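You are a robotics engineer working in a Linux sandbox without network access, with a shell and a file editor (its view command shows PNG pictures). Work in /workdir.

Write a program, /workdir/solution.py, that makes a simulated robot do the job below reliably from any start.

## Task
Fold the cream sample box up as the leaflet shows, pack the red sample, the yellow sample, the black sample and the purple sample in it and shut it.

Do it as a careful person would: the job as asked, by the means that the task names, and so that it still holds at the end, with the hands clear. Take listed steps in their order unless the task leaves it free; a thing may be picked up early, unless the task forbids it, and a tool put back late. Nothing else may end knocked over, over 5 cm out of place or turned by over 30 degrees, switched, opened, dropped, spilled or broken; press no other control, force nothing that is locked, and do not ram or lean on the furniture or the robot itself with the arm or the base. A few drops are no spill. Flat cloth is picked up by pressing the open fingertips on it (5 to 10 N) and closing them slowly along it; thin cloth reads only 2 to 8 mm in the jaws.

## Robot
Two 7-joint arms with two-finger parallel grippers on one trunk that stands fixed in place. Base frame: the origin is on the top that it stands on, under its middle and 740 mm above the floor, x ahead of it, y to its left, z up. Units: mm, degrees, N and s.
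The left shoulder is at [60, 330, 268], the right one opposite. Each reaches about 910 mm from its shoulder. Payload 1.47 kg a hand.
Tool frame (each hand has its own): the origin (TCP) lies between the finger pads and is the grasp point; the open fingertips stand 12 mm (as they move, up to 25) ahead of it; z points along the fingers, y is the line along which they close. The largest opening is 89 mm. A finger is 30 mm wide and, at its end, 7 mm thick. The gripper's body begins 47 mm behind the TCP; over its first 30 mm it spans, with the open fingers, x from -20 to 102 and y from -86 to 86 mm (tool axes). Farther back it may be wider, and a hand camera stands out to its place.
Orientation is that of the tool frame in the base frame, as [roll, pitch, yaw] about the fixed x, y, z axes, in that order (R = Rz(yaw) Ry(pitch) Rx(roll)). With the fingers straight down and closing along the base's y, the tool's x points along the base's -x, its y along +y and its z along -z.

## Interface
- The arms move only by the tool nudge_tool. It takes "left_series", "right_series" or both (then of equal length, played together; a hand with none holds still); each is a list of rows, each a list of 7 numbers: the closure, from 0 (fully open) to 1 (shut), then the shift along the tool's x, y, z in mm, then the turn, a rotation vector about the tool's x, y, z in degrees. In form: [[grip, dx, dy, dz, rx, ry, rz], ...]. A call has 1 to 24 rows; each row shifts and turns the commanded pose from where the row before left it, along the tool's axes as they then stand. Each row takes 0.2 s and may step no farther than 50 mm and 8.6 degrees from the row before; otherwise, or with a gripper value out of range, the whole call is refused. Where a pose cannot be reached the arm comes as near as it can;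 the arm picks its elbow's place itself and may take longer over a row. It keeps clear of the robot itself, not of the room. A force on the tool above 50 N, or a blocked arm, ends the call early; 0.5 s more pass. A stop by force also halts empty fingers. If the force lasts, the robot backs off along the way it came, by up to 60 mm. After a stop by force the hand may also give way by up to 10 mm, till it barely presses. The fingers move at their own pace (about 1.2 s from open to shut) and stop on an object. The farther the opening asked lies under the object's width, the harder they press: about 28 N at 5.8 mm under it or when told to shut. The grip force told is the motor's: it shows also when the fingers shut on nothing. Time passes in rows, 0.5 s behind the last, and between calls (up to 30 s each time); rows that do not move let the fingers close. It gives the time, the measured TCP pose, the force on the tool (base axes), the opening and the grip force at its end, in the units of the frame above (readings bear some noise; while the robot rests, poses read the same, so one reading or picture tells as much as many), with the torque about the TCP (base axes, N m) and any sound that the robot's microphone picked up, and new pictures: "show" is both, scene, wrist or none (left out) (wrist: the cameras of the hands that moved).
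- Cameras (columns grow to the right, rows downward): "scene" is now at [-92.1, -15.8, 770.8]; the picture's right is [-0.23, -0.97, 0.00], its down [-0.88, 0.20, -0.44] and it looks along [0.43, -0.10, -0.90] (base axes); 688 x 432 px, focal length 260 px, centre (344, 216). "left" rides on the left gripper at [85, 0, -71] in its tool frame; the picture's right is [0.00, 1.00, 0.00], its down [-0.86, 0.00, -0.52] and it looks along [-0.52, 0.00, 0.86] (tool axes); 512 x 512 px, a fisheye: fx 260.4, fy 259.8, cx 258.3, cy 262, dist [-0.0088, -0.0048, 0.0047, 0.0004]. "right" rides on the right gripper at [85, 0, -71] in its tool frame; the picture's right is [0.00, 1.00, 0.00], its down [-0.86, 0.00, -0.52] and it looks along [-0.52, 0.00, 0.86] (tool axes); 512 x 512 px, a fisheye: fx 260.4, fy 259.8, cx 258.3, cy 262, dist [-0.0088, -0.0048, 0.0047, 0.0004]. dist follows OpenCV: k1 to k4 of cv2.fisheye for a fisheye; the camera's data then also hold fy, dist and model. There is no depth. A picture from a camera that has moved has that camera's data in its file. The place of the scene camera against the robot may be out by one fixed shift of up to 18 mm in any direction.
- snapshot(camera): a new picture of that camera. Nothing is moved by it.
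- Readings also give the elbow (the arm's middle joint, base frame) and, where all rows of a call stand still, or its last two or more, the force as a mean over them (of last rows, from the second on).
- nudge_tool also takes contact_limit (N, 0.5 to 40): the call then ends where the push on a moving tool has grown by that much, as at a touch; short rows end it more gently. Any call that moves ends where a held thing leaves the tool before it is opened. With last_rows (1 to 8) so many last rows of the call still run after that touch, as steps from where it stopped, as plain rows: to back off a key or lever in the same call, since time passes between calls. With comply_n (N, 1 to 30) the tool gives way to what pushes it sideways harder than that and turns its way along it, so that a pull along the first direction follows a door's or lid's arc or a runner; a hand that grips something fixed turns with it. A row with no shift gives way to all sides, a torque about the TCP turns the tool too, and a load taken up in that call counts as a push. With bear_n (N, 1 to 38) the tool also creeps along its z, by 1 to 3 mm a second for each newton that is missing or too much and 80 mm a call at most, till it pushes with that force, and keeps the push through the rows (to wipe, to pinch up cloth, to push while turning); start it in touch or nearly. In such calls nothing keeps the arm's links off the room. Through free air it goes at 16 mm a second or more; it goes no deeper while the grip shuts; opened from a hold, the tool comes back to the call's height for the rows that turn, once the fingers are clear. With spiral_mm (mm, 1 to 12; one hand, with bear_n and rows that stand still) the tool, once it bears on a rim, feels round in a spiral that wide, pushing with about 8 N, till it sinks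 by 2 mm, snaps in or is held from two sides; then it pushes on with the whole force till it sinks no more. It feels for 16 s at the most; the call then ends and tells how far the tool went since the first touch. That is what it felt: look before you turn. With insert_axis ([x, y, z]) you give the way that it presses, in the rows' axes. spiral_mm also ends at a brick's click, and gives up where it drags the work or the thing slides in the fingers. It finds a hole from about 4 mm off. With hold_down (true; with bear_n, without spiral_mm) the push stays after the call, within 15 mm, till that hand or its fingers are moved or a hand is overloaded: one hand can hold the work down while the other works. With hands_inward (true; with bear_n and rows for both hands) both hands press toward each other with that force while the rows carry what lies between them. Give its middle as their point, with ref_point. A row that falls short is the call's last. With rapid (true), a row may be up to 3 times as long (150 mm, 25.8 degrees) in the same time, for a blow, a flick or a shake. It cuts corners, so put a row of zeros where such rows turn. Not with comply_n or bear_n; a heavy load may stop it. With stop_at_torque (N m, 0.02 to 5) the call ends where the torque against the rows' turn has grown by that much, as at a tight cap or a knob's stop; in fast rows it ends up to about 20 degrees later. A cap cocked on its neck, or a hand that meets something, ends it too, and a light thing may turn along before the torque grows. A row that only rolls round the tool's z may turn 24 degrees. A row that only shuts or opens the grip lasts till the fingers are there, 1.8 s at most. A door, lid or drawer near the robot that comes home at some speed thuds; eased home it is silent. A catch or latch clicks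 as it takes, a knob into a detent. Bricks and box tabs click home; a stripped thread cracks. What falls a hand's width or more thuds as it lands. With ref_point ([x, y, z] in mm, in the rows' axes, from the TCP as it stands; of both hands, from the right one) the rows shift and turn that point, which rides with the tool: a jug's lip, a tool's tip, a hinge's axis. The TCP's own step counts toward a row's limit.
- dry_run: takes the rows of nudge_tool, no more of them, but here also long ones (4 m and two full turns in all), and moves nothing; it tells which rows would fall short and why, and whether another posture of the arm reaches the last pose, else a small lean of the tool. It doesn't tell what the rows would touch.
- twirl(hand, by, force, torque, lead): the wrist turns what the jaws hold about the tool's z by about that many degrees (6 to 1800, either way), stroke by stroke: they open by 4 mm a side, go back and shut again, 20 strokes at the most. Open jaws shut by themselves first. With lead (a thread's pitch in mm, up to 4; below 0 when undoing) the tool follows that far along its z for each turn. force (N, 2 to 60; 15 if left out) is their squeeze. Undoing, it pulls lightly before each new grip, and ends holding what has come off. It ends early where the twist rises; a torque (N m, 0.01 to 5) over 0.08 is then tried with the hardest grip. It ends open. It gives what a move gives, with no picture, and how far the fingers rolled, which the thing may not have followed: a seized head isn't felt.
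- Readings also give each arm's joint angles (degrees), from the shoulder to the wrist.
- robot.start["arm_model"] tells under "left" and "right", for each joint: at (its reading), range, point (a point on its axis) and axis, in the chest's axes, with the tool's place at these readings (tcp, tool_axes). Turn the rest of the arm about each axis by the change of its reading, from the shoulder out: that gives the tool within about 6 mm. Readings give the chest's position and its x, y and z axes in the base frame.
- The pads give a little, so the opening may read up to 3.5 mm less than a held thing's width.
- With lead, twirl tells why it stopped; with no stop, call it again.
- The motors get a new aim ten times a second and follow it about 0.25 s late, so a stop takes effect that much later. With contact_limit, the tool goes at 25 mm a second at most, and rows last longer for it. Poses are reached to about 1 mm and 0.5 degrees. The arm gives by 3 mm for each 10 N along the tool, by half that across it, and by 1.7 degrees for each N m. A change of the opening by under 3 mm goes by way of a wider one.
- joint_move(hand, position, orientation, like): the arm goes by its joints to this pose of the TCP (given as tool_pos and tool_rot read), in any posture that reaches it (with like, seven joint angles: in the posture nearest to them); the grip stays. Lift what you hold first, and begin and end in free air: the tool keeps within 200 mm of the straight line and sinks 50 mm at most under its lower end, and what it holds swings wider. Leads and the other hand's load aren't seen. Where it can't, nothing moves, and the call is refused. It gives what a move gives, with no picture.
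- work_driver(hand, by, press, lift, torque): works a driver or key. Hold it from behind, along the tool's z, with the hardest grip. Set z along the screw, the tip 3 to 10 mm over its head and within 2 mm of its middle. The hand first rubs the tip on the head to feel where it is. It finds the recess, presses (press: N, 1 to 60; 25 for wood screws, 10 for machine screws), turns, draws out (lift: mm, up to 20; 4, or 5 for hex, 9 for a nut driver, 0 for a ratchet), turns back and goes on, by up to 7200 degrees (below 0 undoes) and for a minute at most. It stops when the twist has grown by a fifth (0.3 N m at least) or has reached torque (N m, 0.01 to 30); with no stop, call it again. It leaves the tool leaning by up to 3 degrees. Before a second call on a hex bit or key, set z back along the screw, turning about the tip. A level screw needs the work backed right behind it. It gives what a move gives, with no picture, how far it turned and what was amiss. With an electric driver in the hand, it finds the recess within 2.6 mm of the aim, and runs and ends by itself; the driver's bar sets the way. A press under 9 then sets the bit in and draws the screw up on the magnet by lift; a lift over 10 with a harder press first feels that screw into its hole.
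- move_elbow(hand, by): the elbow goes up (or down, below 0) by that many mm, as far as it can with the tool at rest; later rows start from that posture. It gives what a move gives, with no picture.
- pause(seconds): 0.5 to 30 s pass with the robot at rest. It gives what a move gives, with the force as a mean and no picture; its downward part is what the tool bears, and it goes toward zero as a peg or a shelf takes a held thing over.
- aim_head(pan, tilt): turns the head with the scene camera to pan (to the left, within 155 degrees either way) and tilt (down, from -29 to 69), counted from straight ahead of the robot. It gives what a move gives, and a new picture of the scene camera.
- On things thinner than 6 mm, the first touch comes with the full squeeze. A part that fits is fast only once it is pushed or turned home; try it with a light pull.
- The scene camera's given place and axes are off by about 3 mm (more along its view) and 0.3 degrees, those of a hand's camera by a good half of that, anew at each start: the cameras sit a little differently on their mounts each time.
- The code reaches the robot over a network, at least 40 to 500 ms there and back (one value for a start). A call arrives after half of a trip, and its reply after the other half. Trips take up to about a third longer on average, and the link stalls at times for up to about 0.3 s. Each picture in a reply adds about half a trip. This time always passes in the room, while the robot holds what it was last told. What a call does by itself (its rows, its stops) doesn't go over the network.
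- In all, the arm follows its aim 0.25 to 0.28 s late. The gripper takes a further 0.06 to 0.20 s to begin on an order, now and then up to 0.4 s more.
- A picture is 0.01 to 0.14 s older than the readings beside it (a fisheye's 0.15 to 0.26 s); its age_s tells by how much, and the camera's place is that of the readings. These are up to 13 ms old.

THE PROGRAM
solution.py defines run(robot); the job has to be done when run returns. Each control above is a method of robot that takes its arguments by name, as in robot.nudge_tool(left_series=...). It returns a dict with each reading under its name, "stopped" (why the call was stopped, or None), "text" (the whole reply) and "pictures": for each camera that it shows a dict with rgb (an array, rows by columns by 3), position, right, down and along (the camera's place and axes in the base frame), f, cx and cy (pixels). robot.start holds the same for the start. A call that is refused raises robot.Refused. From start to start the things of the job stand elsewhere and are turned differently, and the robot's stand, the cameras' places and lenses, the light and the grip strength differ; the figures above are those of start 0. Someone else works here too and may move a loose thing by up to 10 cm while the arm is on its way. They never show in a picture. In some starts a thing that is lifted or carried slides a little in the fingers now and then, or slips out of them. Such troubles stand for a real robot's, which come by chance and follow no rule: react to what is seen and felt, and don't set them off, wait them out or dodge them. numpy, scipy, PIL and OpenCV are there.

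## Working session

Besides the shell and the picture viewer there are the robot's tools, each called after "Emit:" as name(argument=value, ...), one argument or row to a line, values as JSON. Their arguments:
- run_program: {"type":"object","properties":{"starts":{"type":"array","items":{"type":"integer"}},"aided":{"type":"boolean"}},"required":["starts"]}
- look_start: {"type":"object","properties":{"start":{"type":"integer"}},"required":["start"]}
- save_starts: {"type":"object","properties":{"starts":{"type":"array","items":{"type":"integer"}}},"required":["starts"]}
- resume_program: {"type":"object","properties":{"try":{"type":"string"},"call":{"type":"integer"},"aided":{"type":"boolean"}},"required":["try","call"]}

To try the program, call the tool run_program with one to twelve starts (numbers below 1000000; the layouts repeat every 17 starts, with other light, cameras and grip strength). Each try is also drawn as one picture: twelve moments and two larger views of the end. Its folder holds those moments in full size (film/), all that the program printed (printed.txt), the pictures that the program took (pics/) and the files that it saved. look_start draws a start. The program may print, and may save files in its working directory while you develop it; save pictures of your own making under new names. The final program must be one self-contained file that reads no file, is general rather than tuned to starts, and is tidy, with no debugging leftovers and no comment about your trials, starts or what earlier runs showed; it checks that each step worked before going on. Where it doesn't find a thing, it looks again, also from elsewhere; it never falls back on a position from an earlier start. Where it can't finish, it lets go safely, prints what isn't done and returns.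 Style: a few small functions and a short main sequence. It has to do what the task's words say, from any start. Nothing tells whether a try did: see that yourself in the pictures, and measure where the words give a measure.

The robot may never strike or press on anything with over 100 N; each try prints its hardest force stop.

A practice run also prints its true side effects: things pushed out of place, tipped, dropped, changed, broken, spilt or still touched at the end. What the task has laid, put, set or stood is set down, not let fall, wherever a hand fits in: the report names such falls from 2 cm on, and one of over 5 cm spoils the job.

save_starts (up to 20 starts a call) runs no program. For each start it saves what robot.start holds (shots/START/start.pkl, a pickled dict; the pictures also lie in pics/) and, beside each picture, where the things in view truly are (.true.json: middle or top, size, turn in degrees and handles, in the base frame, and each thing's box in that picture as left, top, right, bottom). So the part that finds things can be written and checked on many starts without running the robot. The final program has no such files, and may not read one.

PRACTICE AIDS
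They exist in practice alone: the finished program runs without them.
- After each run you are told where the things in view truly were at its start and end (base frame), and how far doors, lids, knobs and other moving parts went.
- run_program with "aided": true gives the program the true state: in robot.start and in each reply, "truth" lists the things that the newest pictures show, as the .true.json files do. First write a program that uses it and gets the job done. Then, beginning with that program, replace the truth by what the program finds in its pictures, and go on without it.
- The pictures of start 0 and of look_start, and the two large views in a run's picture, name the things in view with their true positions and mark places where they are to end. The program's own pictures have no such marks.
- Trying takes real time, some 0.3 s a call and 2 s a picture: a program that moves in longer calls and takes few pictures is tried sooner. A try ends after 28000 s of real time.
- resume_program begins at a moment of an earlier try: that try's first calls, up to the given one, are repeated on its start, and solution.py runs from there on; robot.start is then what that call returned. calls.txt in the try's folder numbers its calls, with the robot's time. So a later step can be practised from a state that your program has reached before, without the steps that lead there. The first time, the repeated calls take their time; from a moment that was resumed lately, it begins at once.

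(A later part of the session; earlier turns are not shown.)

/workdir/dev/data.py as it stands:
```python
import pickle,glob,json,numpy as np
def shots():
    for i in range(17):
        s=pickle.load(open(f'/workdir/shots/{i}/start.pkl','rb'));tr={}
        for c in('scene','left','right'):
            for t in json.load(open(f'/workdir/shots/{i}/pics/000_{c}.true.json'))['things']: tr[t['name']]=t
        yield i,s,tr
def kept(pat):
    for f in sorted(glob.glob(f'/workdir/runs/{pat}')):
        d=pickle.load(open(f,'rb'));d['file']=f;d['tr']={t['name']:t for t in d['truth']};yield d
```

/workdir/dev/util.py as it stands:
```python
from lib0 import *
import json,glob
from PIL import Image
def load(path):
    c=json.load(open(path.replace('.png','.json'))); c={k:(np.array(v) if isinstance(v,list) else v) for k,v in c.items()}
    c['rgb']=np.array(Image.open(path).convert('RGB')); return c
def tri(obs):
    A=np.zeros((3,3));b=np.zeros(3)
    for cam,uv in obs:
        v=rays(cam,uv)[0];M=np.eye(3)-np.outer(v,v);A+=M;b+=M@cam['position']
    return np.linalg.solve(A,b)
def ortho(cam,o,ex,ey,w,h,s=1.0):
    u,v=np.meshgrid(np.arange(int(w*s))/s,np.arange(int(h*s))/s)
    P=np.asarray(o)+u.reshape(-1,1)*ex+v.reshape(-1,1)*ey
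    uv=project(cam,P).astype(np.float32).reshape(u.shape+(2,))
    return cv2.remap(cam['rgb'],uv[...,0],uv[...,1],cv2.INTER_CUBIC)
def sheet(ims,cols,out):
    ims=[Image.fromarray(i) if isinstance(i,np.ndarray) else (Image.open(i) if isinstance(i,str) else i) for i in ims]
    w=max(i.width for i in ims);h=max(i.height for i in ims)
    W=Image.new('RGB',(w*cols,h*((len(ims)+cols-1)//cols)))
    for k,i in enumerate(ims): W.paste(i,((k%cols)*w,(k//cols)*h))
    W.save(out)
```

Emit:
run_program(
  starts=[0,2,4,7,9,13,14,1],
  aided=true,
)

```text
start 0: the program ran to its end; ended at 26 s after 17 calls; force stops 0; side effects: none; picture: runs/076_start0/film.png
truly, at the start (base frame, mm): cream sample box middle [185.0, -178.0, 2.0], turned -161.0 degrees; red sample middle [190.0, 189.0, 18.0], turned -34.0 degrees; cream sample box inside top [185.0, -179.0, 3.0], turned -161.0 degrees; yellow sample middle [253.0, 147.0, 18.0], turned -34.0 degrees; black sample middle [232.0, 252.0, 18.0], turned -34.0 degrees; purple sample middle [295.0, 210.0, 18.0], turned -34.0 degrees; cream sample box left front ear middle [259.0, -56.0, 2.0], turned to -0.0 degrees (shut 90.0, open 0.0); cream sample box left side middle [288.0, -143.0, 2.0], turned to 0.0 degrees (shut 90.0, open 0.0); sample board middle [242.0, 200.0, 4.0], turned -34.0 degrees; cream sample box left back ear middle [316.0, -227.0, 2.0], turned to 0.0 degrees (shut 90.0, open 0.0)
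truly, at the end (base frame, mm): cream sample box middle [185.0, -178.0, 2.0], turned -161.0 degrees; red sample middle [190.0, 189.0, 18.0], turned -34.0 degrees; cream sample box inside top [185.0, -179.0, 3.0], turned -161.0 degrees; yellow sample middle [253.0, 147.0, 18.0], turned -34.0 degrees; black sample middle [232.0, 252.0, 18.0], turned -34.0 degrees; purple sample middle [295.0, 210.0, 18.0], turned -34.0 degrees; cream sample box left lid wing middle [335.0, -313.0, 2.0], turned to 0.0 degrees (shut 90.0, open 0.0); cream sample box left back ear middle [316.0, -227.0, 2.0], turned to 0.0 degrees (shut 90.0, open 0.0); cream sample box lid middle [240.0, -342.0, 2.0], turned to -0.0 degrees (shut 90.0, open 0.0); cream sample box lid flap middle [266.0, -417.0, 2.0], turned to 0.0 degrees (shut 90.0, open 0.0); cream sample box back wall middle [213.0, -262.0, 2.0], turned to -0.0 degrees (shut 90.0, open 0.0); sample board middle [242.0, 200.0, 4.0], turned -34.0 degrees; cream sample box left side middle [288.0, -143.0, 2.0], turned to 0.0 degrees (shut 90.0, open 0.0); cream sample box right lid wing middle [148.0, -376.0, 2.0], turned to 0.0 degrees (shut 90.0, open 0.0); cream sample box right back ear middle [110.0, -297.0, 2.0], turned to 0.0 degrees (shut 90.0, open 0.0); cream sample box left front ear middle [259.0, -56.0, 2.0], turned to -0.0 degrees (shut 90.0, open 0.0)
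truly, parts that move: cream sample box left front ear turns from 90 (shut) to 0 (open) degrees: -0 at the start, -0 to -0 on the way, -0 at the end; cream sample box left side turns from 90 (shut) to 0 (open) degrees: 0 at the start, 0 to 0 on the way, 0 at the end; cream sample box left back ear turns from 90 (shut) to 0 (open) degrees: 0 at the start, 0 to 0 on the way, 0 at the end; cream sample box left lid wing turns from 90 (shut) to 0 (open) degrees: 0 at the start, 0 to 0 on the way, 0 at the end; cream sample box lid turns from 90 (shut) to 0 (open) degrees: -0 at the start, -0 to -0 on the way, -0 at the end; cream sample box lid flap turns from 90 (shut) to 0 (open) degrees: 0 at the start, 0 to 0 on the way, 0 at the end; cream sample box back wall turns from 90 (shut) to 0 (open) degrees: -0 at the start, -0 to -0 on the way, -0 at the end; cream sample box right lid wing turns from 90 (shut) to 0 (open) degrees: 0 at the start, 0 to 0 on the way, 0 at the end
25.8 32.04813504219055

start 2: the program ran to its end; ended at 32 s after 17 calls; force stops 0; side effects: none; picture: runs/076_start2/film.png
truly, at the start (base frame, mm): cream sample box middle [168.0, 163.0, 2.0], turned 64.0 degrees; red sample middle [2.0, 597.0, 18.0], turned -79.0 degrees; cream sample box inside top [166.0, 163.0, 3.0], turned 64.0 degrees; yellow sample middle [17.0, 522.0, 18.0], turned -79.0 degrees; black sample middle [76.0, 612.0, 18.0], turned -79.0 degrees; purple sample middle [91.0, 537.0, 18.0], turned -79.0 degrees; cream sample box inner wall middle [294.0, 101.0, 2.0], turned to -0.0 degrees (shut 90.0, open 0.0); cream sample box wall top middle [271.0, 112.0, 2.0], turned to -0.0 degrees (shut 90.0, open 0.0); cream sample box front wall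 middle [248.0, 124.0, 2.0], turned to -0.0 degrees (shut 90.0, open 0.0); cream sample box right front ear middle [298.0, 221.0, 2.0], turned to -0.0 degrees (shut 90.0, open 0.0); cream sample box left front ear middle [203.0, 24.0, 2.0], turned to -0.0 degrees (shut 90.0, open 0.0); cream sample box right side middle [215.0, 261.0, 2.0], turned to 0.0 degrees (shut 90.0, open 0.0); cream sample box left side middle [120.0, 64.0, 2.0], turned to 0.0 degrees (shut 90.0, open 0.0); cream sample box right back ear middle [135.0, 299.0, 2.0], turned to 0.0 degrees (shut 90.0, open 0.0)
truly, at the end (base frame, mm): cream sample box middle [168.0, 163.0, 2.0], turned 64.0 degrees; cream sample box inside top [166.0, 163.0, 3.0], turned 64.0 degrees; black sample middle [76.0, 612.0, 18.0], turned -79.0 degrees; purple sample middle [91.0, 537.0, 18.0], turned -79.0 degrees; cream sample box right front ear middle [298.0, 221.0, 2.0], turned to -0.0 degrees (shut 90.0, open 0.0); cream sample box right side middle [215.0, 261.0, 2.0], turned to 0.0 degrees (shut 90.0, open 0.0); cream sample box right back ear middle [135.0, 299.0, 2.0], turned to 0.0 degrees (shut 90.0, open 0.0); cream sample box front wall middle [248.0, 124.0, 2.0], turned to -0.0 degrees (shut 90.0, open 0.0); cream sample box wall top middle [271.0, 112.0, 2.0], turned to -0.0 degrees (shut 90.0, open 0.0); cream sample box inner wall middle [294.0, 101.0, 2.0], turned to -0.0 degrees (shut 90.0, open 0.0); cream sample box back wall middle [87.0, 202.0, 2.0], turned to -0.0 degrees (shut 90.0, open 0.0); cream sample box left front ear middle [203.0, 24.0, 2.0], turned to -0.0 degrees (shut 90.0, open 0.0); cream sample box lid middle [12.0, 238.0, 2.0], turned to -0.0 degrees (shut 90.0, open 0.0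); cream sample box left side middle [120.0, 64.0, 2.0], turned to 0.0 degrees (shut 90.0, open 0.0)
truly, parts that move: cream sample box inner wall turns from 90 (shut) to 0 (open) degrees: -0 at the start, -0 to -0 on the way, -0 at the end; cream sample box wall top turns from 90 (shut) to 0 (open) degrees: -0 at the start, -0 to -0 on the way, -0 at the end; cream sample box front wall turns from 90 (shut) to 0 (open) degrees: -0 at the start, -0 to -0 on the way, -0 at the end; cream sample box right front ear turns from 90 (shut) to 0 (open) degrees: -0 at the start, -0 to -0 on the way, -0 at the end; cream sample box left front ear turns from 90 (shut) to 0 (open) degrees: -0 at the start, -0 to -0 on the way, -0 at the end; cream sample box right side turns from 90 (shut) to 0 (open) degrees: 0 at the start, 0 to 0 on the way, 0 at the end; cream sample box left side turns from 90 (shut) to 0 (open) degrees: 0 at the start, 0 to 0 on the way, 0 at the end; cream sample box right back ear turns from 90 (shut) to 0 (open) degrees: 0 at the start, 0 to 0 on the way, 0 at the end
31.7 37.91093826293945

start 4: the program crashed; ended at 2 s after 1 calls; force stops 0; side effects: none; picture: runs/076_start4/film.png
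truly, at the start (base frame, mm): cream sample box middle [273.0, -27.0, 2.0], turned 79.0 degrees; red sample middle [479.0, 189.0, 18.0], turned 60.0 degrees; cream sample box inside top [271.0, -27.0, 3.0], turned 79.0 degrees; yellow sample middle [518.0, 254.0, 18.0], turned 60.0 degrees; black sample middle [414.0, 227.0, 18.0], turned 60.0 degrees; purple sample middle [452.0, 293.0, 18.0], turned 60.0 degrees; cream sample box inner wall middle [411.0, -55.0, 2.0], turned to -0.0 degrees (shut 90.0, open 0.0); cream sample box right front ear middle [384.0, 62.0, 2.0], turned to -0.0 degrees (shut 90.0, open 0.0); cream sample box wall top middle [386.0, -50.0, 2.0], turned to -0.0 degrees (shut 90.0, open 0.0); cream sample box front wall middle [360.0, -44.0, 2.0], turned to -0.0 degrees (shut 90.0, open 0.0); cream sample box right side middle [294.0, 80.0, 2.0], turned to 0.0 degrees (shut 90.0, open 0.0); cream sample box left front ear middle [341.0, -152.0, 2.0], turned to -0.0 degrees (shut 90.0, open 0.0); sample board middle [466.0, 241.0, 4.0], turned 60.0 degrees; cream sample box left side middle [251.0, -134.0, 2.0], turned to 0.0 degrees (shut 90.0, open 0.0); cream sample box right back ear middle [207.0, 97.0, 2.0], turned to 0.0 degrees (shut 90.0, open 0.0); cream sample box back wall middle [185.0, -10.0, 2.0], turned to -0.0 degrees (shut 90.0, open 0.0)
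truly, at the end (base frame, mm): cream sample box middle [273.0, -27.0, 2.0], turned 79.0 degrees; red sample middle [479.0, 189.0, 18.0], turned 60.0 degrees; cream sample box inside top [271.0, -27.0, 3.0], turned 79.0 degrees; yellow sample middle [518.0, 254.0, 18.0], turned 60.0 degrees; black sample middle [414.0, 227.0, 18.0], turned 60.0 degrees; purple sample middle [452.0, 293.0, 18.0], turned 60.0 degrees; cream sample box inner wall middle [411.0, -55.0, 2.0], turned to -0.0 degrees (shut 90.0, open 0.0); cream sample box wall top middle [386.0, -50.0, 2.0], turned to -0.0 degrees (shut 90.0, open 0.0); sample board middle [466.0, 241.0, 4.0], turned 60.0 degrees; cream sample box front wall middle [360.0, -44.0, 2.0], turned to -0.0 degrees (shut 90.0, open 0.0); cream sample box left front ear middle [341.0, -152.0, 2.0], turned to -0.0 degrees (shut 90.0, open 0.0); cream sample box right front ear middle [384.0, 62.0, 2.0], turned to -0.0 degrees (shut 90.0, open 0.0); cream sample box left side middle [251.0, -134.0, 2.0], turned to 0.0 degrees (shut 90.0, open 0.0); cream sample box right side middle [294.0, 80.0, 2.0], turned to 0.0 degrees (shut 90.0, open 0.0); cream sample box back wall middle [185.0, -10.0, 2.0], turned to -0.0 degrees (shut 90.0, open 0.0); cream sample box right back ear middle [207.0, 97.0, 2.0], turned to 0.0 degrees (shut 90.0, open 0.0)
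truly, parts that move: cream sample box inner wall turns from 90 (shut) to 0 (open) degrees: -0 at the start, -0 to -0 on the way, -0 at the end; cream sample box right front ear turns from 90 (shut) to 0 (open) degrees: -0 at the start, -0 to -0 on the way, -0 at the end; cream sample box wall top turns from 90 (shut) to 0 (open) degrees: -0 at the start, -0 to -0 on the way, -0 at the end; cream sample box front wall turns from 90 (shut) to 0 (open) degrees: -0 at the start, -0 to -0 on the way, -0 at the end; cream sample box right side turns from 90 (shut) to 0 (open) degrees: 0 at the start, 0 to 0 on the way, 0 at the end; cream sample box left front ear turns from 90 (shut) to 0 (open) degrees: -0 at the start, -0 to -0 on the way, -0 at the end; cream sample box left side turns from 90 (shut) to 0 (open) degrees: 0 at the start, 0 to 0 on the way, 0 at the end; cream sample box right back ear turns from 90 (shut) to 0 (open) degrees: 0 at the start, 0 to 0 on the way, 0 at the end
Traceback (most recent call last):
  File "solution.py", line 477, in run
    robot=Logged(robot);a=Arms(robot);a.park();K=[]
                                      ~~~~~~^^
  File "solution.py", line 427, in park
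    self.move(paths, step=48)
    ~~~~~~~~~^^^^^^^^^^^^^^^^
  File "solution.py", line 411, in move
    self.call('nudge_tool', **{hand.name + '_series': rows[first:first + 24] for hand, rows in series.items()},
    ~~~~~~~~~^^^^^^^^^^^^^^^^^^^^^^^^^^^^^^^^^^^^^^^^^^^^^^^^^^^^^^^^^^^^^^^^^^^^^^^^^^^^^^^^^^^^^^^^^^^^^^^^^^
  File "solution.py", line 403, in call
    raise Trouble(self.reply['stopped'])
<run_path>.Trouble: stopped in row 5 (left hand): the arm was blocked (upper arm on something outside); the commanded pose is now the measured one

start 7: the program crashed; ended at 32 s after 16 calls; force stops 0; side effects: none; picture: runs/076_start7/film.png
truly, at the start (base frame, mm): cream sample box middle [163.0, 130.0, 2.0], turned -98.0 degrees; red sample middle [189.0, -238.0, 18.0], turned -11.0 degrees; cream sample box inside top [165.0, 130.0, 3.0], turned -98.0 degrees; yellow sample middle [264.0, -252.0, 18.0], turned -11.0 degrees; black sample middle [203.0, -163.0, 18.0], turned -11.0 degrees; purple sample middle [278.0, -177.0, 18.0], turned -11.0 degrees; blue work t-shirt middle [592.0, -533.0, 48.0], its own corners (two of the hem, then the upper outer ends) [[498.0, -541.0, 8.0], [602.0, -513.0, 6.0], [512.0, -662.0, 16.0], [523.0, -473.0, 5.0]], the middle of its top edge [703.0, -565.0, 8.0], 12% lying open; cream sample box lid flap middle [413.0, 94.0, 2.0], turned to 0.0 degrees (shut 90.0, open 0.0); cream sample box right lid wing middle [324.0, 8.0, 2.0], turned to 0.0 degrees (shut 90.0, open 0.0); cream sample box lid middle [335.0, 106.0, 2.0], turned to -0.0 degrees (shut 90.0, open 0.0); white laundry tub middle [600.0, -555.0, 45.0], turned -90.0 degrees; cream sample box left lid wing middle [351.0, 203.0,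 2.0], turned to 0.0 degrees (shut 90.0, open 0.0); cream sample box right back ear middle [236.0, 10.0, 2.0], turned to 0.0 degrees (shut 90.0, open 0.0); cream sample box back wall middle [252.0, 118.0, 2.0], turned to -0.0 degrees (shut 90.0, open 0.0); cream sample box left back ear middle [266.0, 225.0, 2.0], turned to 0.0 degrees (shut 90.0, open 0.0); folded blue work t-shirt middle [189.0, -564.0, 29.0], turned -89.0 degrees
truly, at the end (base frame, mm): cream sample box middle [163.0, 130.0, 2.0], turned -98.0 degrees; red sample middle [189.0, -238.0, 18.0], turned -11.0 degrees; cream sample box inside top [165.0, 130.0, 3.0], turned -98.0 degrees; yellow sample middle [264.0, -252.0, 18.0], turned -11.0 degrees; black sample middle [203.0, -163.0, 18.0], turned -11.0 degrees; purple sample middle [278.0, -177.0, 18.0], turned -11.0 degrees; sample board middle [234.0, -207.0, 4.0], turned -11.0 degrees; cream sample box right lid wing middle [324.0, 8.0, 2.0], turned to 0.0 degrees (shut 90.0, open 0.0); sample box leaflet middle [478.0, 509.0, 133.0], turned -100.0 degrees; cream sample box right back ear middle [236.0, 10.0, 2.0], turned to 0.0 degrees (shut 90.0, open 0.0); cream sample box left lid wing middle [351.0, 203.0, 2.0], turned to 0.0 degrees (shut 90.0, open 0.0); cream sample box left back ear middle [266.0, 225.0, 2.0], turned to 0.0 degrees (shut 90.0, open 0.0); cream sample box left side middle [179.0, 238.0, 2.0], turned to 0.0 degrees (shut 90.0, open 0.0); cream sample box right side middle [148.0, 22.0, 2.0], turned to 0.0 degrees (shut 90.0, open 0.0); cream sample box lid middle [335.0, 106.0, 2.0], turned to -0.0 degrees (shut 90.0, open 0.0); cream sample box lid flap middle [413.0, 94.0, 2.0], turned to 0.0 degrees (shut 90.0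, open 0.0)
truly, parts that move: cream sample box lid flap turns from 90 (shut) to 0 (open) degrees: 0 at the start, 0 to 0 on the way, 0 at the end; cream sample box right lid wing turns from 90 (shut) to 0 (open) degrees: 0 at the start, 0 to 0 on the way, 0 at the end; cream sample box lid turns from 90 (shut) to 0 (open) degrees: -0 at the start, -0 to -0 on the way, -0 at the end; cream sample box left lid wing turns from 90 (shut) to 0 (open) degrees: 0 at the start, 0 to 0 on the way, 0 at the end; cream sample box right back ear turns from 90 (shut) to 0 (open) degrees: 0 at the start, 0 to 0 on the way, 0 at the end; cream sample box back wall turns from 90 (shut) to 0 (open) degrees: -0 at the start, -0 to -0 on the way, -0 at the end; cream sample box left back ear turns from 90 (shut) to 0 (open) degrees: 0 at the start, 0 to 0 on the way, 0 at the end; cream sample box left side turns from 90 (shut) to 0 (open) degrees: 0 at the start, 0 to 0 on the way, 0 at the end
Traceback (most recent call last):
  File "solution.py", line 485, in run
    a.park()
    ~~~~~~^^
  File "solution.py", line 427, in park
    self.move(paths, step=48)
    ~~~~~~~~~^^^^^^^^^^^^^^^^
  File "solution.py", line 411, in move
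    self.call('nudge_tool', **{hand.name + '_series': rows[first:first + 24] for hand, rows in series.items()},
    ~~~~~~~~~^^^^^^^^^^^^^^^^^^^^^^^^^^^^^^^^^^^^^^^^^^^^^^^^^^^^^^^^^^^^^^^^^^^^^^^^^^^^^^^^^^^^^^^^^^^^^^^^^^
  File "solution.py", line 403, in call
    raise Trouble(self.reply['stopped'])
<run_path>.Trouble: stopped in row 8 (right hand): the arm was blocked; the commanded pose is now the measured one

start 9: the program ran to its end; ended at 37 s after 17 calls; force stops 0; side effects: none; picture: runs/076_start9/film.png
truly, at the start (base frame, mm): cream sample box middle [164.0, -156.0, 2.0], turned 51.0 degrees; red sample middle [372.0, 64.0, 18.0], turned 170.0 degrees; cream sample box inside top [162.0, -155.0, 3.0], turned 51.0 degrees; yellow sample middle [297.0, 77.0, 18.0], turned 170.0 degrees; black sample middle [359.0, -11.0, 18.0], turned 170.0 degrees; purple sample middle [284.0, 2.0, 18.0], turned 170.0 degrees; sample board middle [328.0, 33.0, 4.0], turned 170.0 degrees; cream sample box inner wall middle [273.0, -245.0, 2.0], turned to -0.0 degrees (shut 90.0, open 0.0); cream sample box right front ear middle [304.0, -130.0, 2.0], turned to -0.0 degrees (shut 90.0, open 0.0); cream sample box wall top middle [253.0, -229.0, 2.0], turned to -0.0 degrees (shut 90.0, open 0.0); cream sample box front wall middle [233.0, -213.0, 2.0], turned to -0.0 degrees (shut 90.0, open 0.0); cream sample box right side middle [233.0, -72.0, 2.0], turned to 0.0 degrees (shut 90.0, open 0.0); cream sample box left front ear middle [166.0, -299.0, 2.0], turned to -0.0 degrees (shut 90.0, open 0.0); cream sample box right back ear middle [164.0, -16.0, 2.0], turned to 0.0 degrees (shut 90.0, open 0.0); folded blue work t-shirt middle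 [548.0, 391.0, 29.0], turned 46.0 degrees; folded blue work t-shirt middle [533.0, 399.0, 9.0], turned 44.0 degrees
truly, at the end (base frame, mm): cream sample box middle [164.0, -156.0, 2.0], turned 51.0 degrees; red sample middle [372.0, 64.0, 18.0], turned 170.0 degrees; cream sample box inside top [162.0, -155.0, 3.0], turned 51.0 degrees; yellow sample middle [297.0, 77.0, 18.0], turned 170.0 degrees; black sample middle [359.0, -11.0, 18.0], turned 170.0 degrees; purple sample middle [284.0, 2.0, 18.0], turned 170.0 degrees; cream sample box inner wall middle [273.0, -245.0, 2.0], turned to -0.0 degrees (shut 90.0, open 0.0); cream sample box wall top middle [253.0, -229.0, 2.0], turned to -0.0 degrees (shut 90.0, open 0.0); cream sample box front wall middle [233.0, -213.0, 2.0], turned to -0.0 degrees (shut 90.0, open 0.0); folded blue work t-shirt middle [548.0, 391.0, 29.0], turned 46.0 degrees; cream sample box left front ear middle [166.0, -299.0, 2.0], turned to -0.0 degrees (shut 90.0, open 0.0); folded blue work t-shirt middle [533.0, 399.0, 9.0], turned 44.0 degrees; cream sample box right front ear middle [304.0, -130.0, 2.0], turned to -0.0 degrees (shut 90.0, open 0.0); cream sample box left side middle [95.0, -241.0, 2.0], turned to 0.0 degrees (shut 90.0, open 0.0); cream sample box right side middle [233.0, -72.0, 2.0], turned to 0.0 degrees (shut 90.0, open 0.0); sample board middle [328.0, 33.0, 4.0], turned 170.0 degrees
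truly, parts that move: cream sample box inner wall turns from 90 (shut) to 0 (open) degrees: -0 at the start, -0 to -0 on the way, -0 at the end; cream sample box right front ear turns from 90 (shut) to 0 (open) degrees: -0 at the start, -0 to -0 on the way, -0 at the end; cream sample box wall top turns from 90 (shut) to 0 (open) degrees: -0 at the start, -0 to -0 on the way, -0 at the end; cream sample box front wall turns from 90 (shut) to 0 (open) degrees: -0 at the start, -0 to -0 on the way, -0 at the end; cream sample box right side turns from 90 (shut) to 0 (open) degrees: 0 at the start, 0 to 0 on the way, 0 at the end; cream sample box left front ear turns from 90 (shut) to 0 (open) degrees: -0 at the start, -0 to -0 on the way, -0 at the end; cream sample box right back ear turns from 90 (shut) to 0 (open) degrees: 0 at the start, 0 to 0 on the way, 0 at the end; cream sample box left side turns from 90 (shut) to 0 (open) degrees: 0 at the start, 0 to 0 on the way, 0 at the end
35.6 38.542492151260376

start 13: the program crashed; ended at 54 s after 31 calls; force stops 0; side effects: none; picture: runs/076_start13/film.png
truly, at the start (base frame, mm): cream sample box middle [196.0, 4.0, 2.0], turned 85.0 degrees; red sample middle [314.0, 256.0, 18.0], turned 155.0 degrees; cream sample box inside top [194.0, 4.0, 3.0], turned 85.0 degrees; yellow sample middle [245.0, 289.0, 18.0], turned 155.0 degrees; black sample middle [282.0, 188.0, 18.0], turned 155.0 degrees; purple sample middle [213.0, 220.0, 18.0], turned 155.0 degrees; cream sample box inner wall middle [336.0, -9.0, 2.0], turned to 0.0 degrees (shut 90.0, open 0.0); cream sample box wall top middle [311.0, -7.0, 2.0], turned to -0.0 degrees (shut 90.0, open 0.0); cream sample box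 front wall middle [285.0, -5.0, 2.0], turned to -0.0 degrees (shut 90.0, open 0.0); cream sample box right front ear middle [297.0, 104.0, 2.0], turned to -0.0 degrees (shut 90.0, open 0.0); cream sample box left front ear middle [277.0, -113.0, 2.0], turned to -0.0 degrees (shut 90.0, open 0.0); cream sample box right side middle [206.0, 112.0, 2.0], turned to 0.0 degrees (shut 90.0, open 0.0); folded blue work t-shirt middle [162.0, 714.0, 29.0], turned 91.0 degrees; sample board middle [263.0, 238.0, 4.0], turned 155.0 degrees; folded blue work t-shirt middle [144.0, 709.0, 9.0], turned 89.0 degrees; cream sample box left side middle [186.0, -105.0, 2.0], turned to 0.0 degrees (shut 90.0, open 0.0)
truly, at the end (base frame, mm): cream sample box middle [196.0, 4.0, 2.0], turned 85.0 degrees; red sample middle [314.0, 256.0, 18.0], turned 155.0 degrees; cream sample box inside top [194.0, 4.0, 3.0], turned 85.0 degrees; yellow sample middle [245.0, 289.0, 18.0], turned 155.0 degrees; black sample middle [282.0, 188.0, 18.0], turned 155.0 degrees; purple sample middle [213.0, 220.0, 18.0], turned 155.0 degrees; sample board middle [263.0, 238.0, 4.0], turned 155.0 degrees; cream sample box right front ear middle [297.0, 104.0, 2.0], turned to -0.0 degrees (shut 90.0, open 0.0); cream sample box right side middle [206.0, 112.0, 2.0], turned to 0.0 degrees (shut 90.0, open 0.0); cream sample box wall top middle [311.0, -7.0, 2.0], turned to -0.0 degrees (shut 90.0, open 0.0); cream sample box inner wall middle [336.0, -9.0, 2.0], turned to 0.0 degrees (shut 90.0, open 0.0); cream sample box front wall middle [285.0, -5.0, 2.0], turned to -0.0 degrees (shut 90.0, open 0.0); cream sample box right back ear middle [118.0, 120.0, 2.0], turned to 0.0 degrees (shut 90.0,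 open 0.0); cream sample box back wall middle [107.0, 12.0, 2.0], turned to -0.0 degrees (shut 90.0, open 0.0); cream sample box left front ear middle [277.0, -113.0, 2.0], turned to -0.0 degrees (shut 90.0, open 0.0); cream sample box right lid wing middle [30.0, 118.0, 2.0], turned to 0.0 degrees (shut 90.0, open 0.0)
truly, parts that move: cream sample box inner wall turns from 90 (shut) to 0 (open) degrees: 0 at the start, 0 to 0 on the way, 0 at the end; cream sample box wall top turns from 90 (shut) to 0 (open) degrees: -0 at the start, -0 to -0 on the way, -0 at the end; cream sample box front wall turns from 90 (shut) to 0 (open) degrees: -0 at the start, -0 to -0 on the way, -0 at the end; cream sample box right front ear turns from 90 (shut) to 0 (open) degrees: -0 at the start, -0 to -0 on the way, -0 at the end; cream sample box left front ear turns from 90 (shut) to 0 (open) degrees: -0 at the start, -0 to -0 on the way, -0 at the end; cream sample box right side turns from 90 (shut) to 0 (open) degrees: 0 at the start, 0 to 0 on the way, 0 at the end; cream sample box left side turns from 90 (shut) to 0 (open) degrees: 0 at the start, 0 to 0 on the way, 0 at the end; cream sample box right back ear turns from 90 (shut) to 0 (open) degrees: 0 at the start, 0 to 0 on the way, 0 at the end
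28.5 33.90021800994873
out right hand would fall short: row 21 (row 21: the arm would meet the robot's body; short by 12.0 mm and 0.0 degrees; no clear posture reaches the last pose from here)
side right hand would fall short: row 20, 21 (row 20: the arm would meet the robot's body; short by 13.0 mm and 0.0 degrees; no clear posture reaches the last pose from here)
in right hand would fall short: row 21 (row 21: the arm would meet the robot's body; short by 13.0 mm and 0.0 degrees; no clear posture reaches the last pose from here)
outHi every row is in reach
inHi every row is in reach
cross every row is in reach
Traceback (most recent call last):
  File "solution.py", line 490, in run
    h.jump(finger((x0,y0,200),camera=(*cs(cam),0)));keep=h.aim
    ~~~~~~^^^^^^^^^^^^^^^^^^^^^^^^^^^^^^^^^^^^^^^^^
  File "solution.py", line 364, in jump
    self.arms.call('joint_move', hand=self.name, position=tool[:3, 3].tolist(),
    ~~~~~~~~~~~~~~^^^^^^^^^^^^^^^^^^^^^^^^^^^^^^^^^^^^^^^^^^^^^^^^^^^^^^^^^^^^^
  File "solution.py", line 399, in call
    raise Trouble(refusal) from None
<run_path>.Trouble: it found no way there; nothing moved

start 14: the program ran to its end; ended at 30 s after 17 calls; force stops 0; side effects: none; picture: runs/076_start14/film.png
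truly, at the start (base frame, mm): cream sample box middle [264.0, -173.0, 2.0], turned 168.0 degrees; red sample middle [188.0, 255.0, 18.0], turned -61.0 degrees; cream sample box inside top [264.0, -174.0, 3.0], turned 168.0 degrees; yellow sample middle [225.0, 189.0, 18.0], turned -61.0 degrees; black sample middle [255.0, 292.0, 18.0], turned -61.0 degrees; purple sample middle [292.0, 226.0, 18.0], turned -61.0 degrees; cream sample box left front ear middle [391.0, -106.0, 2.0], turned to -0.0 degrees (shut 90.0, open 0.0); cream sample box inner wall middle [294.0, -35.0, 2.0], turned to 0.0 degrees (shut 90.0, open 0.0); cream sample box wall top middle [289.0, -60.0, 2.0], turned to -0.0 degrees (shut 90.0, open 0.0); cream sample box front wall middle [283.0, -85.0, 2.0], turned to -0.0 degrees (shut 90.0, open 0.0); cream sample box left side middle [371.0, -196.0, 2.0], turned to 0.0 degrees (shut 90.0, open 0.0); sample board middle [240.0, 240.0, 4.0], turned -61.0 degrees; cream sample box right front ear middle [177.0, -60.0, 2.0], turned to -0.0 degrees (shut 90.0, open 0.0); cream sample box left back ear middle [352.0, -282.0, 2.0], turned to 0.0 degrees (shut 90.0, open 0.0); folded blue work t-shirt middle [161.0, 614.0, 29.0], turned 91.0 degrees; folded blue work t-shirt middle [144.0, 609.0, 9.0], turned 89.0 degrees
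truly, at the end (base frame, mm): cream sample box middle [264.0, -173.0, 2.0], turned 168.0 degrees; red sample middle [188.0, 255.0, 18.0], turned -61.0 degrees; cream sample box inside top [264.0, -174.0, 3.0], turned 168.0 degrees; yellow sample middle [225.0, 189.0, 18.0], turned -61.0 degrees; black sample middle [255.0, 292.0, 18.0], turned -61.0 degrees; purple sample middle [292.0, 226.0, 18.0], turned -61.0 degrees; cream sample box left lid wing middle [324.0, -366.0, 2.0], turned to 0.0 degrees (shut 90.0, open 0.0); cream sample box left back ear middle [352.0, -282.0, 2.0], turned to 0.0 degrees (shut 90.0, open 0.0); cream sample box lid middle [228.0, -342.0, 2.0], turned to -0.0 degrees (shut 90.0, open 0.0); cream sample box back wall middle [246.0, -260.0, 2.0], turned to -0.0 degrees (shut 90.0, open 0.0); cream sample box left side middle [371.0, -196.0, 2.0], turned to 0.0 degrees (shut 90.0, open 0.0); sample board middle [240.0, 240.0, 4.0], turned -61.0 degrees; cream sample box lid flap middle [211.0, -420.0, 2.0], turned to 0.0 degrees (shut 90.0, open 0.0); cream sample box right lid wing middle [131.0, -324.0, 2.0], turned to 0.0 degrees (shut 90.0, open 0.0); cream sample box left front ear middle [391.0, -106.0, 2.0], turned to -0.0 degrees (shut 90.0, open 0.0); cream sample box right back ear middle [139.0, -236.0, 2.0], turned to 0.0 degrees (shut 90.0, open 0.0)
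truly, parts that move: cream sample box left front ear turns from 90 (shut) to 0 (open) degrees: -0 at the start, -0 to -0 on the way, -0 at the end; cream sample box inner wall turns from 90 (shut) to 0 (open) degrees: 0 at the start, 0 to 0 on the way, 0 at the end; cream sample box wall top turns from 90 (shut) to 0 (open) degrees: -0 at the start, -0 to -0 on the way, -0 at the end; cream sample box front wall turns from 90 (shut) to 0 (open) degrees: -0 at the start, -0 to -0 on the way, -0 at the end; cream sample box left side turns from 90 (shut) to 0 (open) degrees: 0 at the start, 0 to 0 on the way, 0 at the end; cream sample box right front ear turns from 90 (shut) to 0 (open) degrees: -0 at the start, -0 to -0 on the way, -0 at the end; cream sample box left back ear turns from 90 (shut) to 0 (open) degrees: 0 at the start, 0 to 0 on the way, 0 at the end; cream sample box left lid wing turns from 90 (shut) to 0 (open) degrees: 0 at the start, 0 to 0 on the way, 0 at the end
29.8 37.73932361602783

start 1: the program ran to its end; ended at 25 s after 17 calls; force stops 0; side effects: none; picture: runs/076_start1/film.png
truly, at the start (base frame, mm): cream sample box middle [193.0, -150.0, 2.0], turned 78.0 degrees; red sample middle [210.0, 216.0, 18.0], turned -148.0 degrees; cream sample box inside top [191.0, -150.0, 3.0], turned 78.0 degrees; yellow sample middle [145.0, 175.0, 18.0], turned -148.0 degrees; black sample middle [250.0, 151.0, 18.0], turned -148.0 degrees; purple sample middle [186.0, 111.0, 18.0], turned -148.0 degrees; cream sample box inner wall middle [330.0, -180.0, 2.0], turned to 0.0 degrees (shut 90.0, open 0.0); cream sample box wall top middle [305.0, -175.0, 2.0], turned to -0.0 degrees (shut 90.0, open 0.0);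 cream sample box right front ear middle [306.0, -63.0, 2.0], turned to -0.0 degrees (shut 90.0, open 0.0); cream sample box front wall middle [280.0, -169.0, 2.0], turned to -0.0 degrees (shut 90.0, open 0.0); cream sample box left front ear middle [259.0, -276.0, 2.0], turned to -0.0 degrees (shut 90.0, open 0.0); cream sample box right side middle [216.0, -43.0, 2.0], turned to 0.0 degrees (shut 90.0, open 0.0); sample board middle [198.0, 163.0, 4.0], turned -148.0 degrees; cream sample box left side middle [169.0, -257.0, 2.0], turned to 0.0 degrees (shut 90.0, open 0.0); cream sample box right back ear middle [130.0, -25.0, 2.0], turned to 0.0 degrees (shut 90.0, open 0.0); cream sample box back wall middle [106.0, -131.0, 2.0], turned to -0.0 degrees (shut 90.0, open 0.0)
truly, at the end (base frame, mm): cream sample box middle [193.0, -150.0, 2.0], turned 78.0 degrees; red sample middle [210.0, 216.0, 18.0], turned -148.0 degrees; cream sample box inside top [191.0, -150.0, 3.0], turned 78.0 degrees; yellow sample middle [145.0, 175.0, 18.0], turned -148.0 degrees; black sample middle [250.0, 151.0, 18.0], turned -148.0 degrees; purple sample middle [186.0, 111.0, 18.0], turned -148.0 degrees; cream sample box left front ear middle [259.0, -276.0, 2.0], turned to -0.0 degrees (shut 90.0, open 0.0); cream sample box inner wall middle [330.0, -180.0, 2.0], turned to 0.0 degrees (shut 90.0, open 0.0); cream sample box wall top middle [305.0, -175.0, 2.0], turned to -0.0 degrees (shut 90.0, open 0.0); cream sample box front wall middle [280.0, -169.0, 2.0], turned to -0.0 degrees (shut 90.0, open 0.0); cream sample box left side middle [169.0, -257.0, 2.0], turned to 0.0 degrees (shut 90.0, open 0.0); sample board middle [198.0, 163.0, 4.0], turned -148.0 degrees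; cream sample box right front ear middle [306.0, -63.0, 2.0], turned to -0.0 degrees (shut 90.0, open 0.0); cream sample box left back ear middle [83.0, -237.0, 2.0], turned to 0.0 degrees (shut 90.0, open 0.0); cream sample box back wall middle [106.0, -131.0, 2.0], turned to -0.0 degrees (shut 90.0, open 0.0); cream sample box right side middle [216.0, -43.0, 2.0], turned to 0.0 degrees (shut 90.0, open 0.0)
truly, parts that move: cream sample box inner wall turns from 90 (shut) to 0 (open) degrees: 0 at the start, 0 to 0 on the way, 0 at the end; cream sample box wall top turns from 90 (shut) to 0 (open) degrees: -0 at the start, -0 to -0 on the way, -0 at the end; cream sample box right front ear turns from 90 (shut) to 0 (open) degrees: -0 at the start, -0 to -0 on the way, -0 at the end; cream sample box front wall turns from 90 (shut) to 0 (open) degrees: -0 at the start, -0 to -0 on the way, -0 at the end; cream sample box left front ear turns from 90 (shut) to 0 (open) degrees: -0 at the start, -0 to -0 on the way, -0 at the end; cream sample box right side turns from 90 (shut) to 0 (open) degrees: 0 at the start, 0 to 0 on the way, 0 at the end; cream sample box left side turns from 90 (shut) to 0 (open) degrees: 0 at the start, 0 to 0 on the way, 0 at the end; cream sample box right back ear turns from 90 (shut) to 0 (open) degrees: 0 at the start, 0 to 0 on the way, 0 at the end
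25.0 31.461549520492554
```

```bash
cd /workdir
cat runs/076_start4/log.txt | cut -c1-200; echo; cut -c1-200 runs/076_start7/log.txt | grep -v "^      T"; grep -v "^      T" runs/076_start13/log.txt | cut -c1-200 | head -30
```

```text
#1 nudge_tool {'l': 9, 'r': 9} t=2.3 stopped in row 5 (left hand): the arm was blocked (upper arm on something outside); the commanded pose is now the measured one
    l tip[366.9 329.6 258.4] F[0.4 0.  1.6] g88.9/0.0 q[  70  -58  -46  135  -38   93 -147]
    r tip[439.  -61.4 275.8] F[ 0.4 -0.1  0.1] g88.9/0.1 q[  26   -3    9  108    0   75 -136]
    | the left upper arm leant on something, up to 74 N
      T [273.  -27.   78.7] 

#1 nudge_tool {'l': 8, 'r': 8} t=3.0 
    l tip[350.2 329.  246.5] F[-0.5 -0.5 -0.8] g89.0/0.1 q[   6  -38   -5  142   -3   75 -140]
    r tip[ 350.4 -329.1  246. ] F[-0.6 -0.5  0.2] g88.7/0.0 q[-49 -49  36 141  26  83 142]
#2 snapshot {'camera': 'scene'} t=3.0 
#3 joint_move {'hand': 'left', 'position': [260.0, 90.0, 222.0], 'orientation': [-180.0, 0.0, -165.0], 'like': [50.0, 0.0, 0.0, 140.0, 0.0, 50.0, -115.0]} t=5.8 
    l tip[260.4  88.5 198. ] F[ 0.2 -0.8  0.1] g89.0/0.0 q[  52  -30   -1  146   -1   65 -114]
#4 snapshot {'camera': 'left'} t=5.8 
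#5 joint_move {'hand': 'left', 'position': [260.0, 90.0, 162.0], 'orientation': [180.0, 0.0, -50.0], 'like': [50.0, 0.0, 0.0, 140.0, 0.0, 50.0, 0.0]} t=10.2 
    l tip[260.   90.4 137.8] F[ 0.2 -0.1 -0.6] g89.0/0.1 q[ 49 -26   2 153   1  53  -1]
#6 snapshot {'camera': 'left'} t=10.2 
#7 joint_move {'hand': 'left', 'position': [260.0, 90.0, 222.0], 'orientation': [180.0, 0.0, 65.0], 'like': [50.0, 0.0, 0.0, 140.0, 0.0, 50.0, 115.0]} t=13.9 
    l tip[260.3  89.7 198.2] F[-0.2  0.3  0.7] g89.0/0.0 q[ 48 -31   2 146   1  64 114]
#8 snapshot {'camera': 'left'} t=13.9 
#9 nudge_tool {'l': 8, 'r': 8} t=17.6 
    l tip[351.2 328.9 245.5] F[-0.5 -0.9 -0.4] g89.0/0.1 q[ 20 -39 -16 142 -10  76 126]
    r tip[ 349.8 -331.   245. ] F[0.1 0.3 0. ] g88.7/0.0 q[-49 -49  36 141  26  82 142]
#10 joint_move {'hand': 'right', 'position': [260.0, 90.0, 222.0], 'orientation': [180.0, 0.0, -50.0], 'like': [65.0, 0.0, 0.0, 140.0, 0.0, 50.0, 115.0]} t=20.8 
    r tip[259.8  89.7 197.3] F[-0.5 -0.4  0. ] g88.7/0.1 q[ 57   0   8 118   0  62 115]
#11 snapshot {'camera': 'right'} t=20.8 
#12 joint_move {'hand': 'right', 'position': [260.0, 90.0, 162.0], 'orientation': [180.0, 0.0, 65.0], 'like': [65.0, 0.0, 0.0, 140.0, 0.0, 50.0, -0.0]} t=24.5 
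    r tip[260.3  90.1 138. ] F[-0.9  0.2 -0.4] g88.7/0.1 q[ 53   4  11 124  -1  52   1]
#13 snapshot {'camera': 'right'} t=24.5 
#14 joint_move {'hand': 'right', 'position': [260.0, 90.0, 222.0], 'orientation': [-180.0, 0.0, 180.0], 'like': [65.0, 0.0, 0.0, 140.0, 0.0, 50.0, -115.0]} t=28.2 
    r tip[260.3  89.7 197.3] F[ 0.5  0.6 -0.4] g88.7/0.0 q[  50    0   15  118    0   62 -115]
#15 snapshot {'camera': 'right'} t=28.2 
#16 nudge_tool {'l': 10, 'r': 10} t=31.8 stopped in row 8 (right hand): the arm was blocked; the commanded pose is now the measured one
    l tip[349.5 330.4 245.5] F[ 0.  -1.7  1.3] g89.0/0.1 q[ 20 -39 -15 143 -10  76 126]
    r tip[ 307.6 -138.2  221.8] F[ 0.5 -0.8  0.4] g88.7/0.1 q[  30  -32    7  143    4   69 -111]
    | the right forearm leant on something, up to 37 N
#1 nudge_tool {'l': 9, 'r': 9} t=2.6 
    l tip[347.9 331.3 247.8] F[ 0.8 -0.1 -0.2] g88.7/0.0 q[-18 -40  14 143   9  76 142]
    r tip[ 351.6 -330.2  246.9] F[ 0.3 -0.5 -0.3] g88.7/0.0 q[  13  -38  -10  142   -6   75 -132]
#2 snapshot {'camera': 'scene'} t=2.6 
#3 joint_move {'hand': 'left', 'position': [260.0, 3.0, 222.0], 'orientation': [180.0, 0.0, 56.0], 'like': [59.0, 0.0, 0.0, 140.0, 0.0, 50.0, 115.0]} t=5.3 
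    l tip[259.8   2.8 197. ] F[0.7 1.  0.7] g88.7/0.1 q[ 56 -16   3 135   1  62 114]
#4 snapshot {'camera': 'left'} t=5.3 
#5 joint_move {'hand': 'left', 'position': [260.0, 3.0, 162.0], 'orientation': [180.0, 0.0, -59.0], 'like': [59.0, 0.0, 0.0, 140.0, 0.0, 50.0, 0.0]} t=8.6 
    l tip[260.    2.6 137.3] F[ 0.1  0.2 -1. ] g88.7/0.0 q[ 61 -11  -3 140   0  51   1]
#6 snapshot {'camera': 'left'} t=8.6 
#7 joint_move {'hand': 'left', 'position': [260.0, 3.0, 222.0], 'orientation': [-180.0, 0.0, -174.0], 'like': [59.0, 0.0, 0.0, 140.0, 0.0, 50.0, -115.0]} t=11.9 
    l tip[260.1   3.  197.6] F[ 0.   0.4 -1.1] g88.7/0.1 q[  60  -16   -1  135    0   61 -114]
#8 snapshot {'camera': 'left'} t=11.9 
#9 nudge_tool {'l': 9, 'r': 9} t=15.3 
    l tip[345.9 329.3 245.4] F[ 0.5 -0.5 -0.6] g88.7/0.0 q[  28  -41  -21  143  -14   77 -100]
    r tip[ 348.7 -329.5  246. ] F[ 0.5 -0.4 -0.3] g88.7/0.0 q[  13  -39  -10  143   -6   75 -132]
#10 joint_move {'hand': 'right', 'position': [260.0, 3.0, 222.0], 'orientation': [-180.0, 0.0, 174.0], 'like': [59.0, 0.0, 0.0, 140.0, 0.0, 50.0, -115.0]} t=17.8 
    r tip[260.1   2.3 198.4] F[0.  0.1 0. ] g88.7/0.1 q[  58  -15    1  134    0   62 -115]
#11 snapshot {'camera': 'right'} t=17.8 
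#12 joint_move {'hand': 'right', 'position': [260.0, 3.0, 162.0], 'orientation': [180.0, 0.0, 59.0], 'like': [59.0, 0.0, 0.0, 140.0, 0.0, 50.0, -0.0]} t=21.9 
    r tip[259.7   2.8 137.6] F[0.1 0.1 0.1] g88.7/0.0 q[ 57 -10   2 140   0  51   0]
#13 snapshot {'camera': 'right'} t=21.9 
#14 joint_move {'hand': 'right', 'position': [260.0, 3.0, 222.0], 'orientation': [-180.0, 0.0, -56.0], 'like': [59.0, 0.0, 0.0, 140.0, 0.0, 50.0, 115.0]} t=25.1 
    r tip[259.8   2.5 197.6] F[ 0.4 -0.3  0.3] g88.7/0.0 q[ 55 -15   3 134   1  61 114]
#15 snapshot {'camera': 'right'} t=25.1 
#16 nudge_tool {'l': 9, 'r': 9} t=28.5 
    l tip[352.2 331.8 245.6] F[ 0.   0.1 -0.3] g88.7/0.2 q[  28  -40  -22  142  -14   76 -101]
    r tip[ 347.5 -325.3  243.9] F[-0.4  1.   0.6] g88.7/0.1 q[ 25 -41 -18 143 -12  76 128]
#17 snapshot {'camera': 'scene'} t=28.5 
#18 nudge_tool {'r': 1} t=31.6 
```

```bash
cd /workdir; python3 - <<'E'
import sys;sys.path.insert(0,'dev')
from util import *
from data import *
import glob
f=sorted(glob.glob('runs/076_start4/film/*'));g=sorted(glob.glob('runs/076_start7/film/*'))
sheet([Image.open(x).resize((640,480)) for x in(f[0],f[-1],g[-2],g[-1])],2,'/tmp/m.png')
np.set_printoptions(suppress=True,linewidth=200)
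for i,s,tr in shots(): print(i,*[(np.round(s[h+'_tool_pos']).astype(int),np.round(s[h+'_joint angles']).astype(int),np.round(s[h+'_elbow']).astype(int)) for h in('left',)],np.round(s['right_tool_pos']).astype(int),np.round(s['right_joint angles']).astype(int))
E
```

```text
0 (array([492, 356, 290]), array([-42, -11,  36, 116,   7,  73, 171]), array([ 71, 301, 563])) [462 -22 337] [  25    6   13   92   -1   82 -142]
1 (array([396, 240, 313]), array([  36,  -27,  -17,  128,   -8,   79, -158]), array([ -5, 396, 552])) [ 439 -147  260] [  84  -18  -52  122  -15   69 -142]
2 (array([427, 478, 288]), array([-74, -24,  44, 123,  17,  75, 143]), array([ 73, 243, 553])) [460  49 241] [  40   15    4   96   -1   69 -136]
3 (array([361, 151, 329]), array([  38,  -25,   -6,  124,   -3,   81, -147]), array([  4, 382, 556])) [ 413 -208  304] [  76  -32  -45  124  -22   80 -140]
4 (array([391, 376, 342]), array([  70,  -54,  -46,  121,  -37,  100, -149]), array([ 26, 543, 466])) [463  10 309] [  30   10   12   92   -2   78 -138]
5 (array([509, -16, 279]), array([  21,   19,   20,   86,   -7,   77, -138]), array([184, 262, 532])) [ 175 -600  212] [-110  -44   37  149   26   71   89]
6 (array([502, 438, 234]), array([-18,  -3,   5, 119,   0,  64, 166]), array([ 97, 337, 563])) [540  -4 243] [  13   23   26   87  -10   73 -139]
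7 (array([462,  22, 277]), array([  23,    6,   15,  102,   -2,   72, -141]), array([126, 285, 554])) [ 465 -403  268] [-68 -21  51 123  17  72 155]
8 (array([453, 364, 260]), array([  62,  -32,  -56,  126,  -27,   74, -162]), array([ 39, 465, 533])) [388 -55 325] [  36  -10    4  112    1   78 -140]
9 (array([459,  58, 260]), array([  26,    1,    8,  110,    0,   69, -146]), array([112, 297, 559])) [ 374 -273  334] [  62  -41  -35  127  -22   89 -146]
10 (array([423, 188, 249]), array([  25,  -16,   -3,  130,   -1,   66, -158]), array([ 33, 347, 566])) [ 364 -145  325] [  62  -27  -24  124  -11   81 -138]
11 (array([412, 491, 313]), array([-70, -24,  37, 121,  14,  79, 142]), array([ 63, 245, 554])) [386  65 297] [  46    6    4   98    0   76 -129]
12 (array([400, 492, 332]), array([-46, -21,  17, 120,   6,  80, 149]), array([ 30, 278, 559])) [463   1 250] [  30    9   10  102   -2   69 -139]
13 (array([392, 507, 304]), array([-33, -20,   4, 124,   1,  76, 151]), array([ 20, 298, 560])) [462  24 304] [  33   11    9   91   -2   78 -137]
14 (array([451, 397, 236]), array([-36, -16,  24, 130,   7,  64, 164]), array([ 47, 295, 563])) [462  33 243] [  35   13    8   98   -2   69 -137]
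15 (array([405, 497, 298]), array([-62, -22,  30, 124,  11,  76, 144]), array([ 52, 256, 558])) [462 -33 344] [  24    4   13   93   -1   83 -143]
16 (array([447, 465, 338]), array([-52, -15,  28, 113,   7,  81, 154]), array([ 59, 289, 567])) [508 -28 319] [  12   14   25   87   -6   81 -142]
```

View /tmp/m.png

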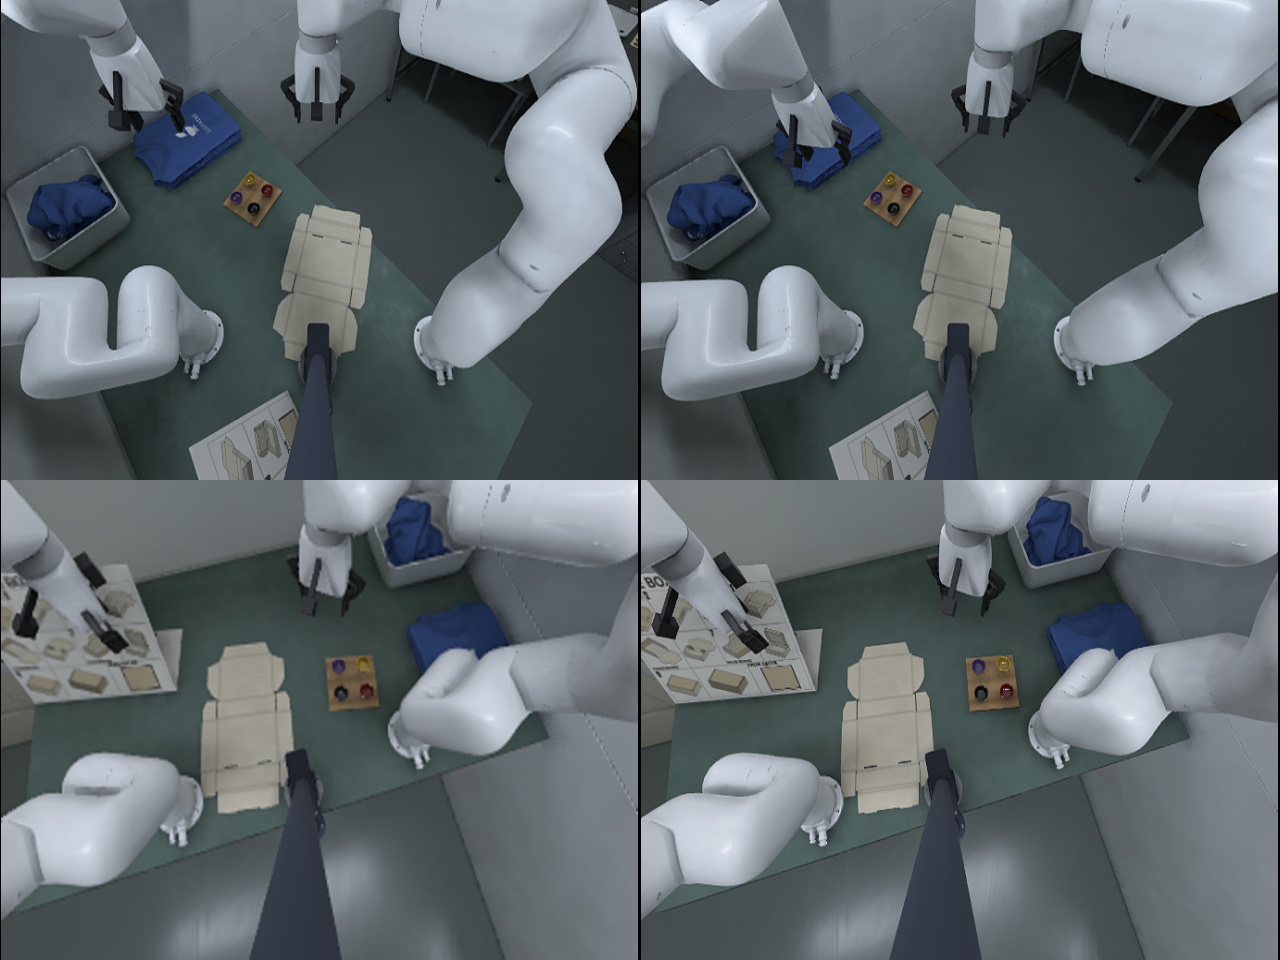

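```bash
cd /workdir/dev; cat > t1.py <<'E'
def run(robot):
    for pan in(-150,-90,-30,30,90,150): robot.aim_head(pan=pan,tilt=25)
E
./mk
```

```text
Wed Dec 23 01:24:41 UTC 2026
```

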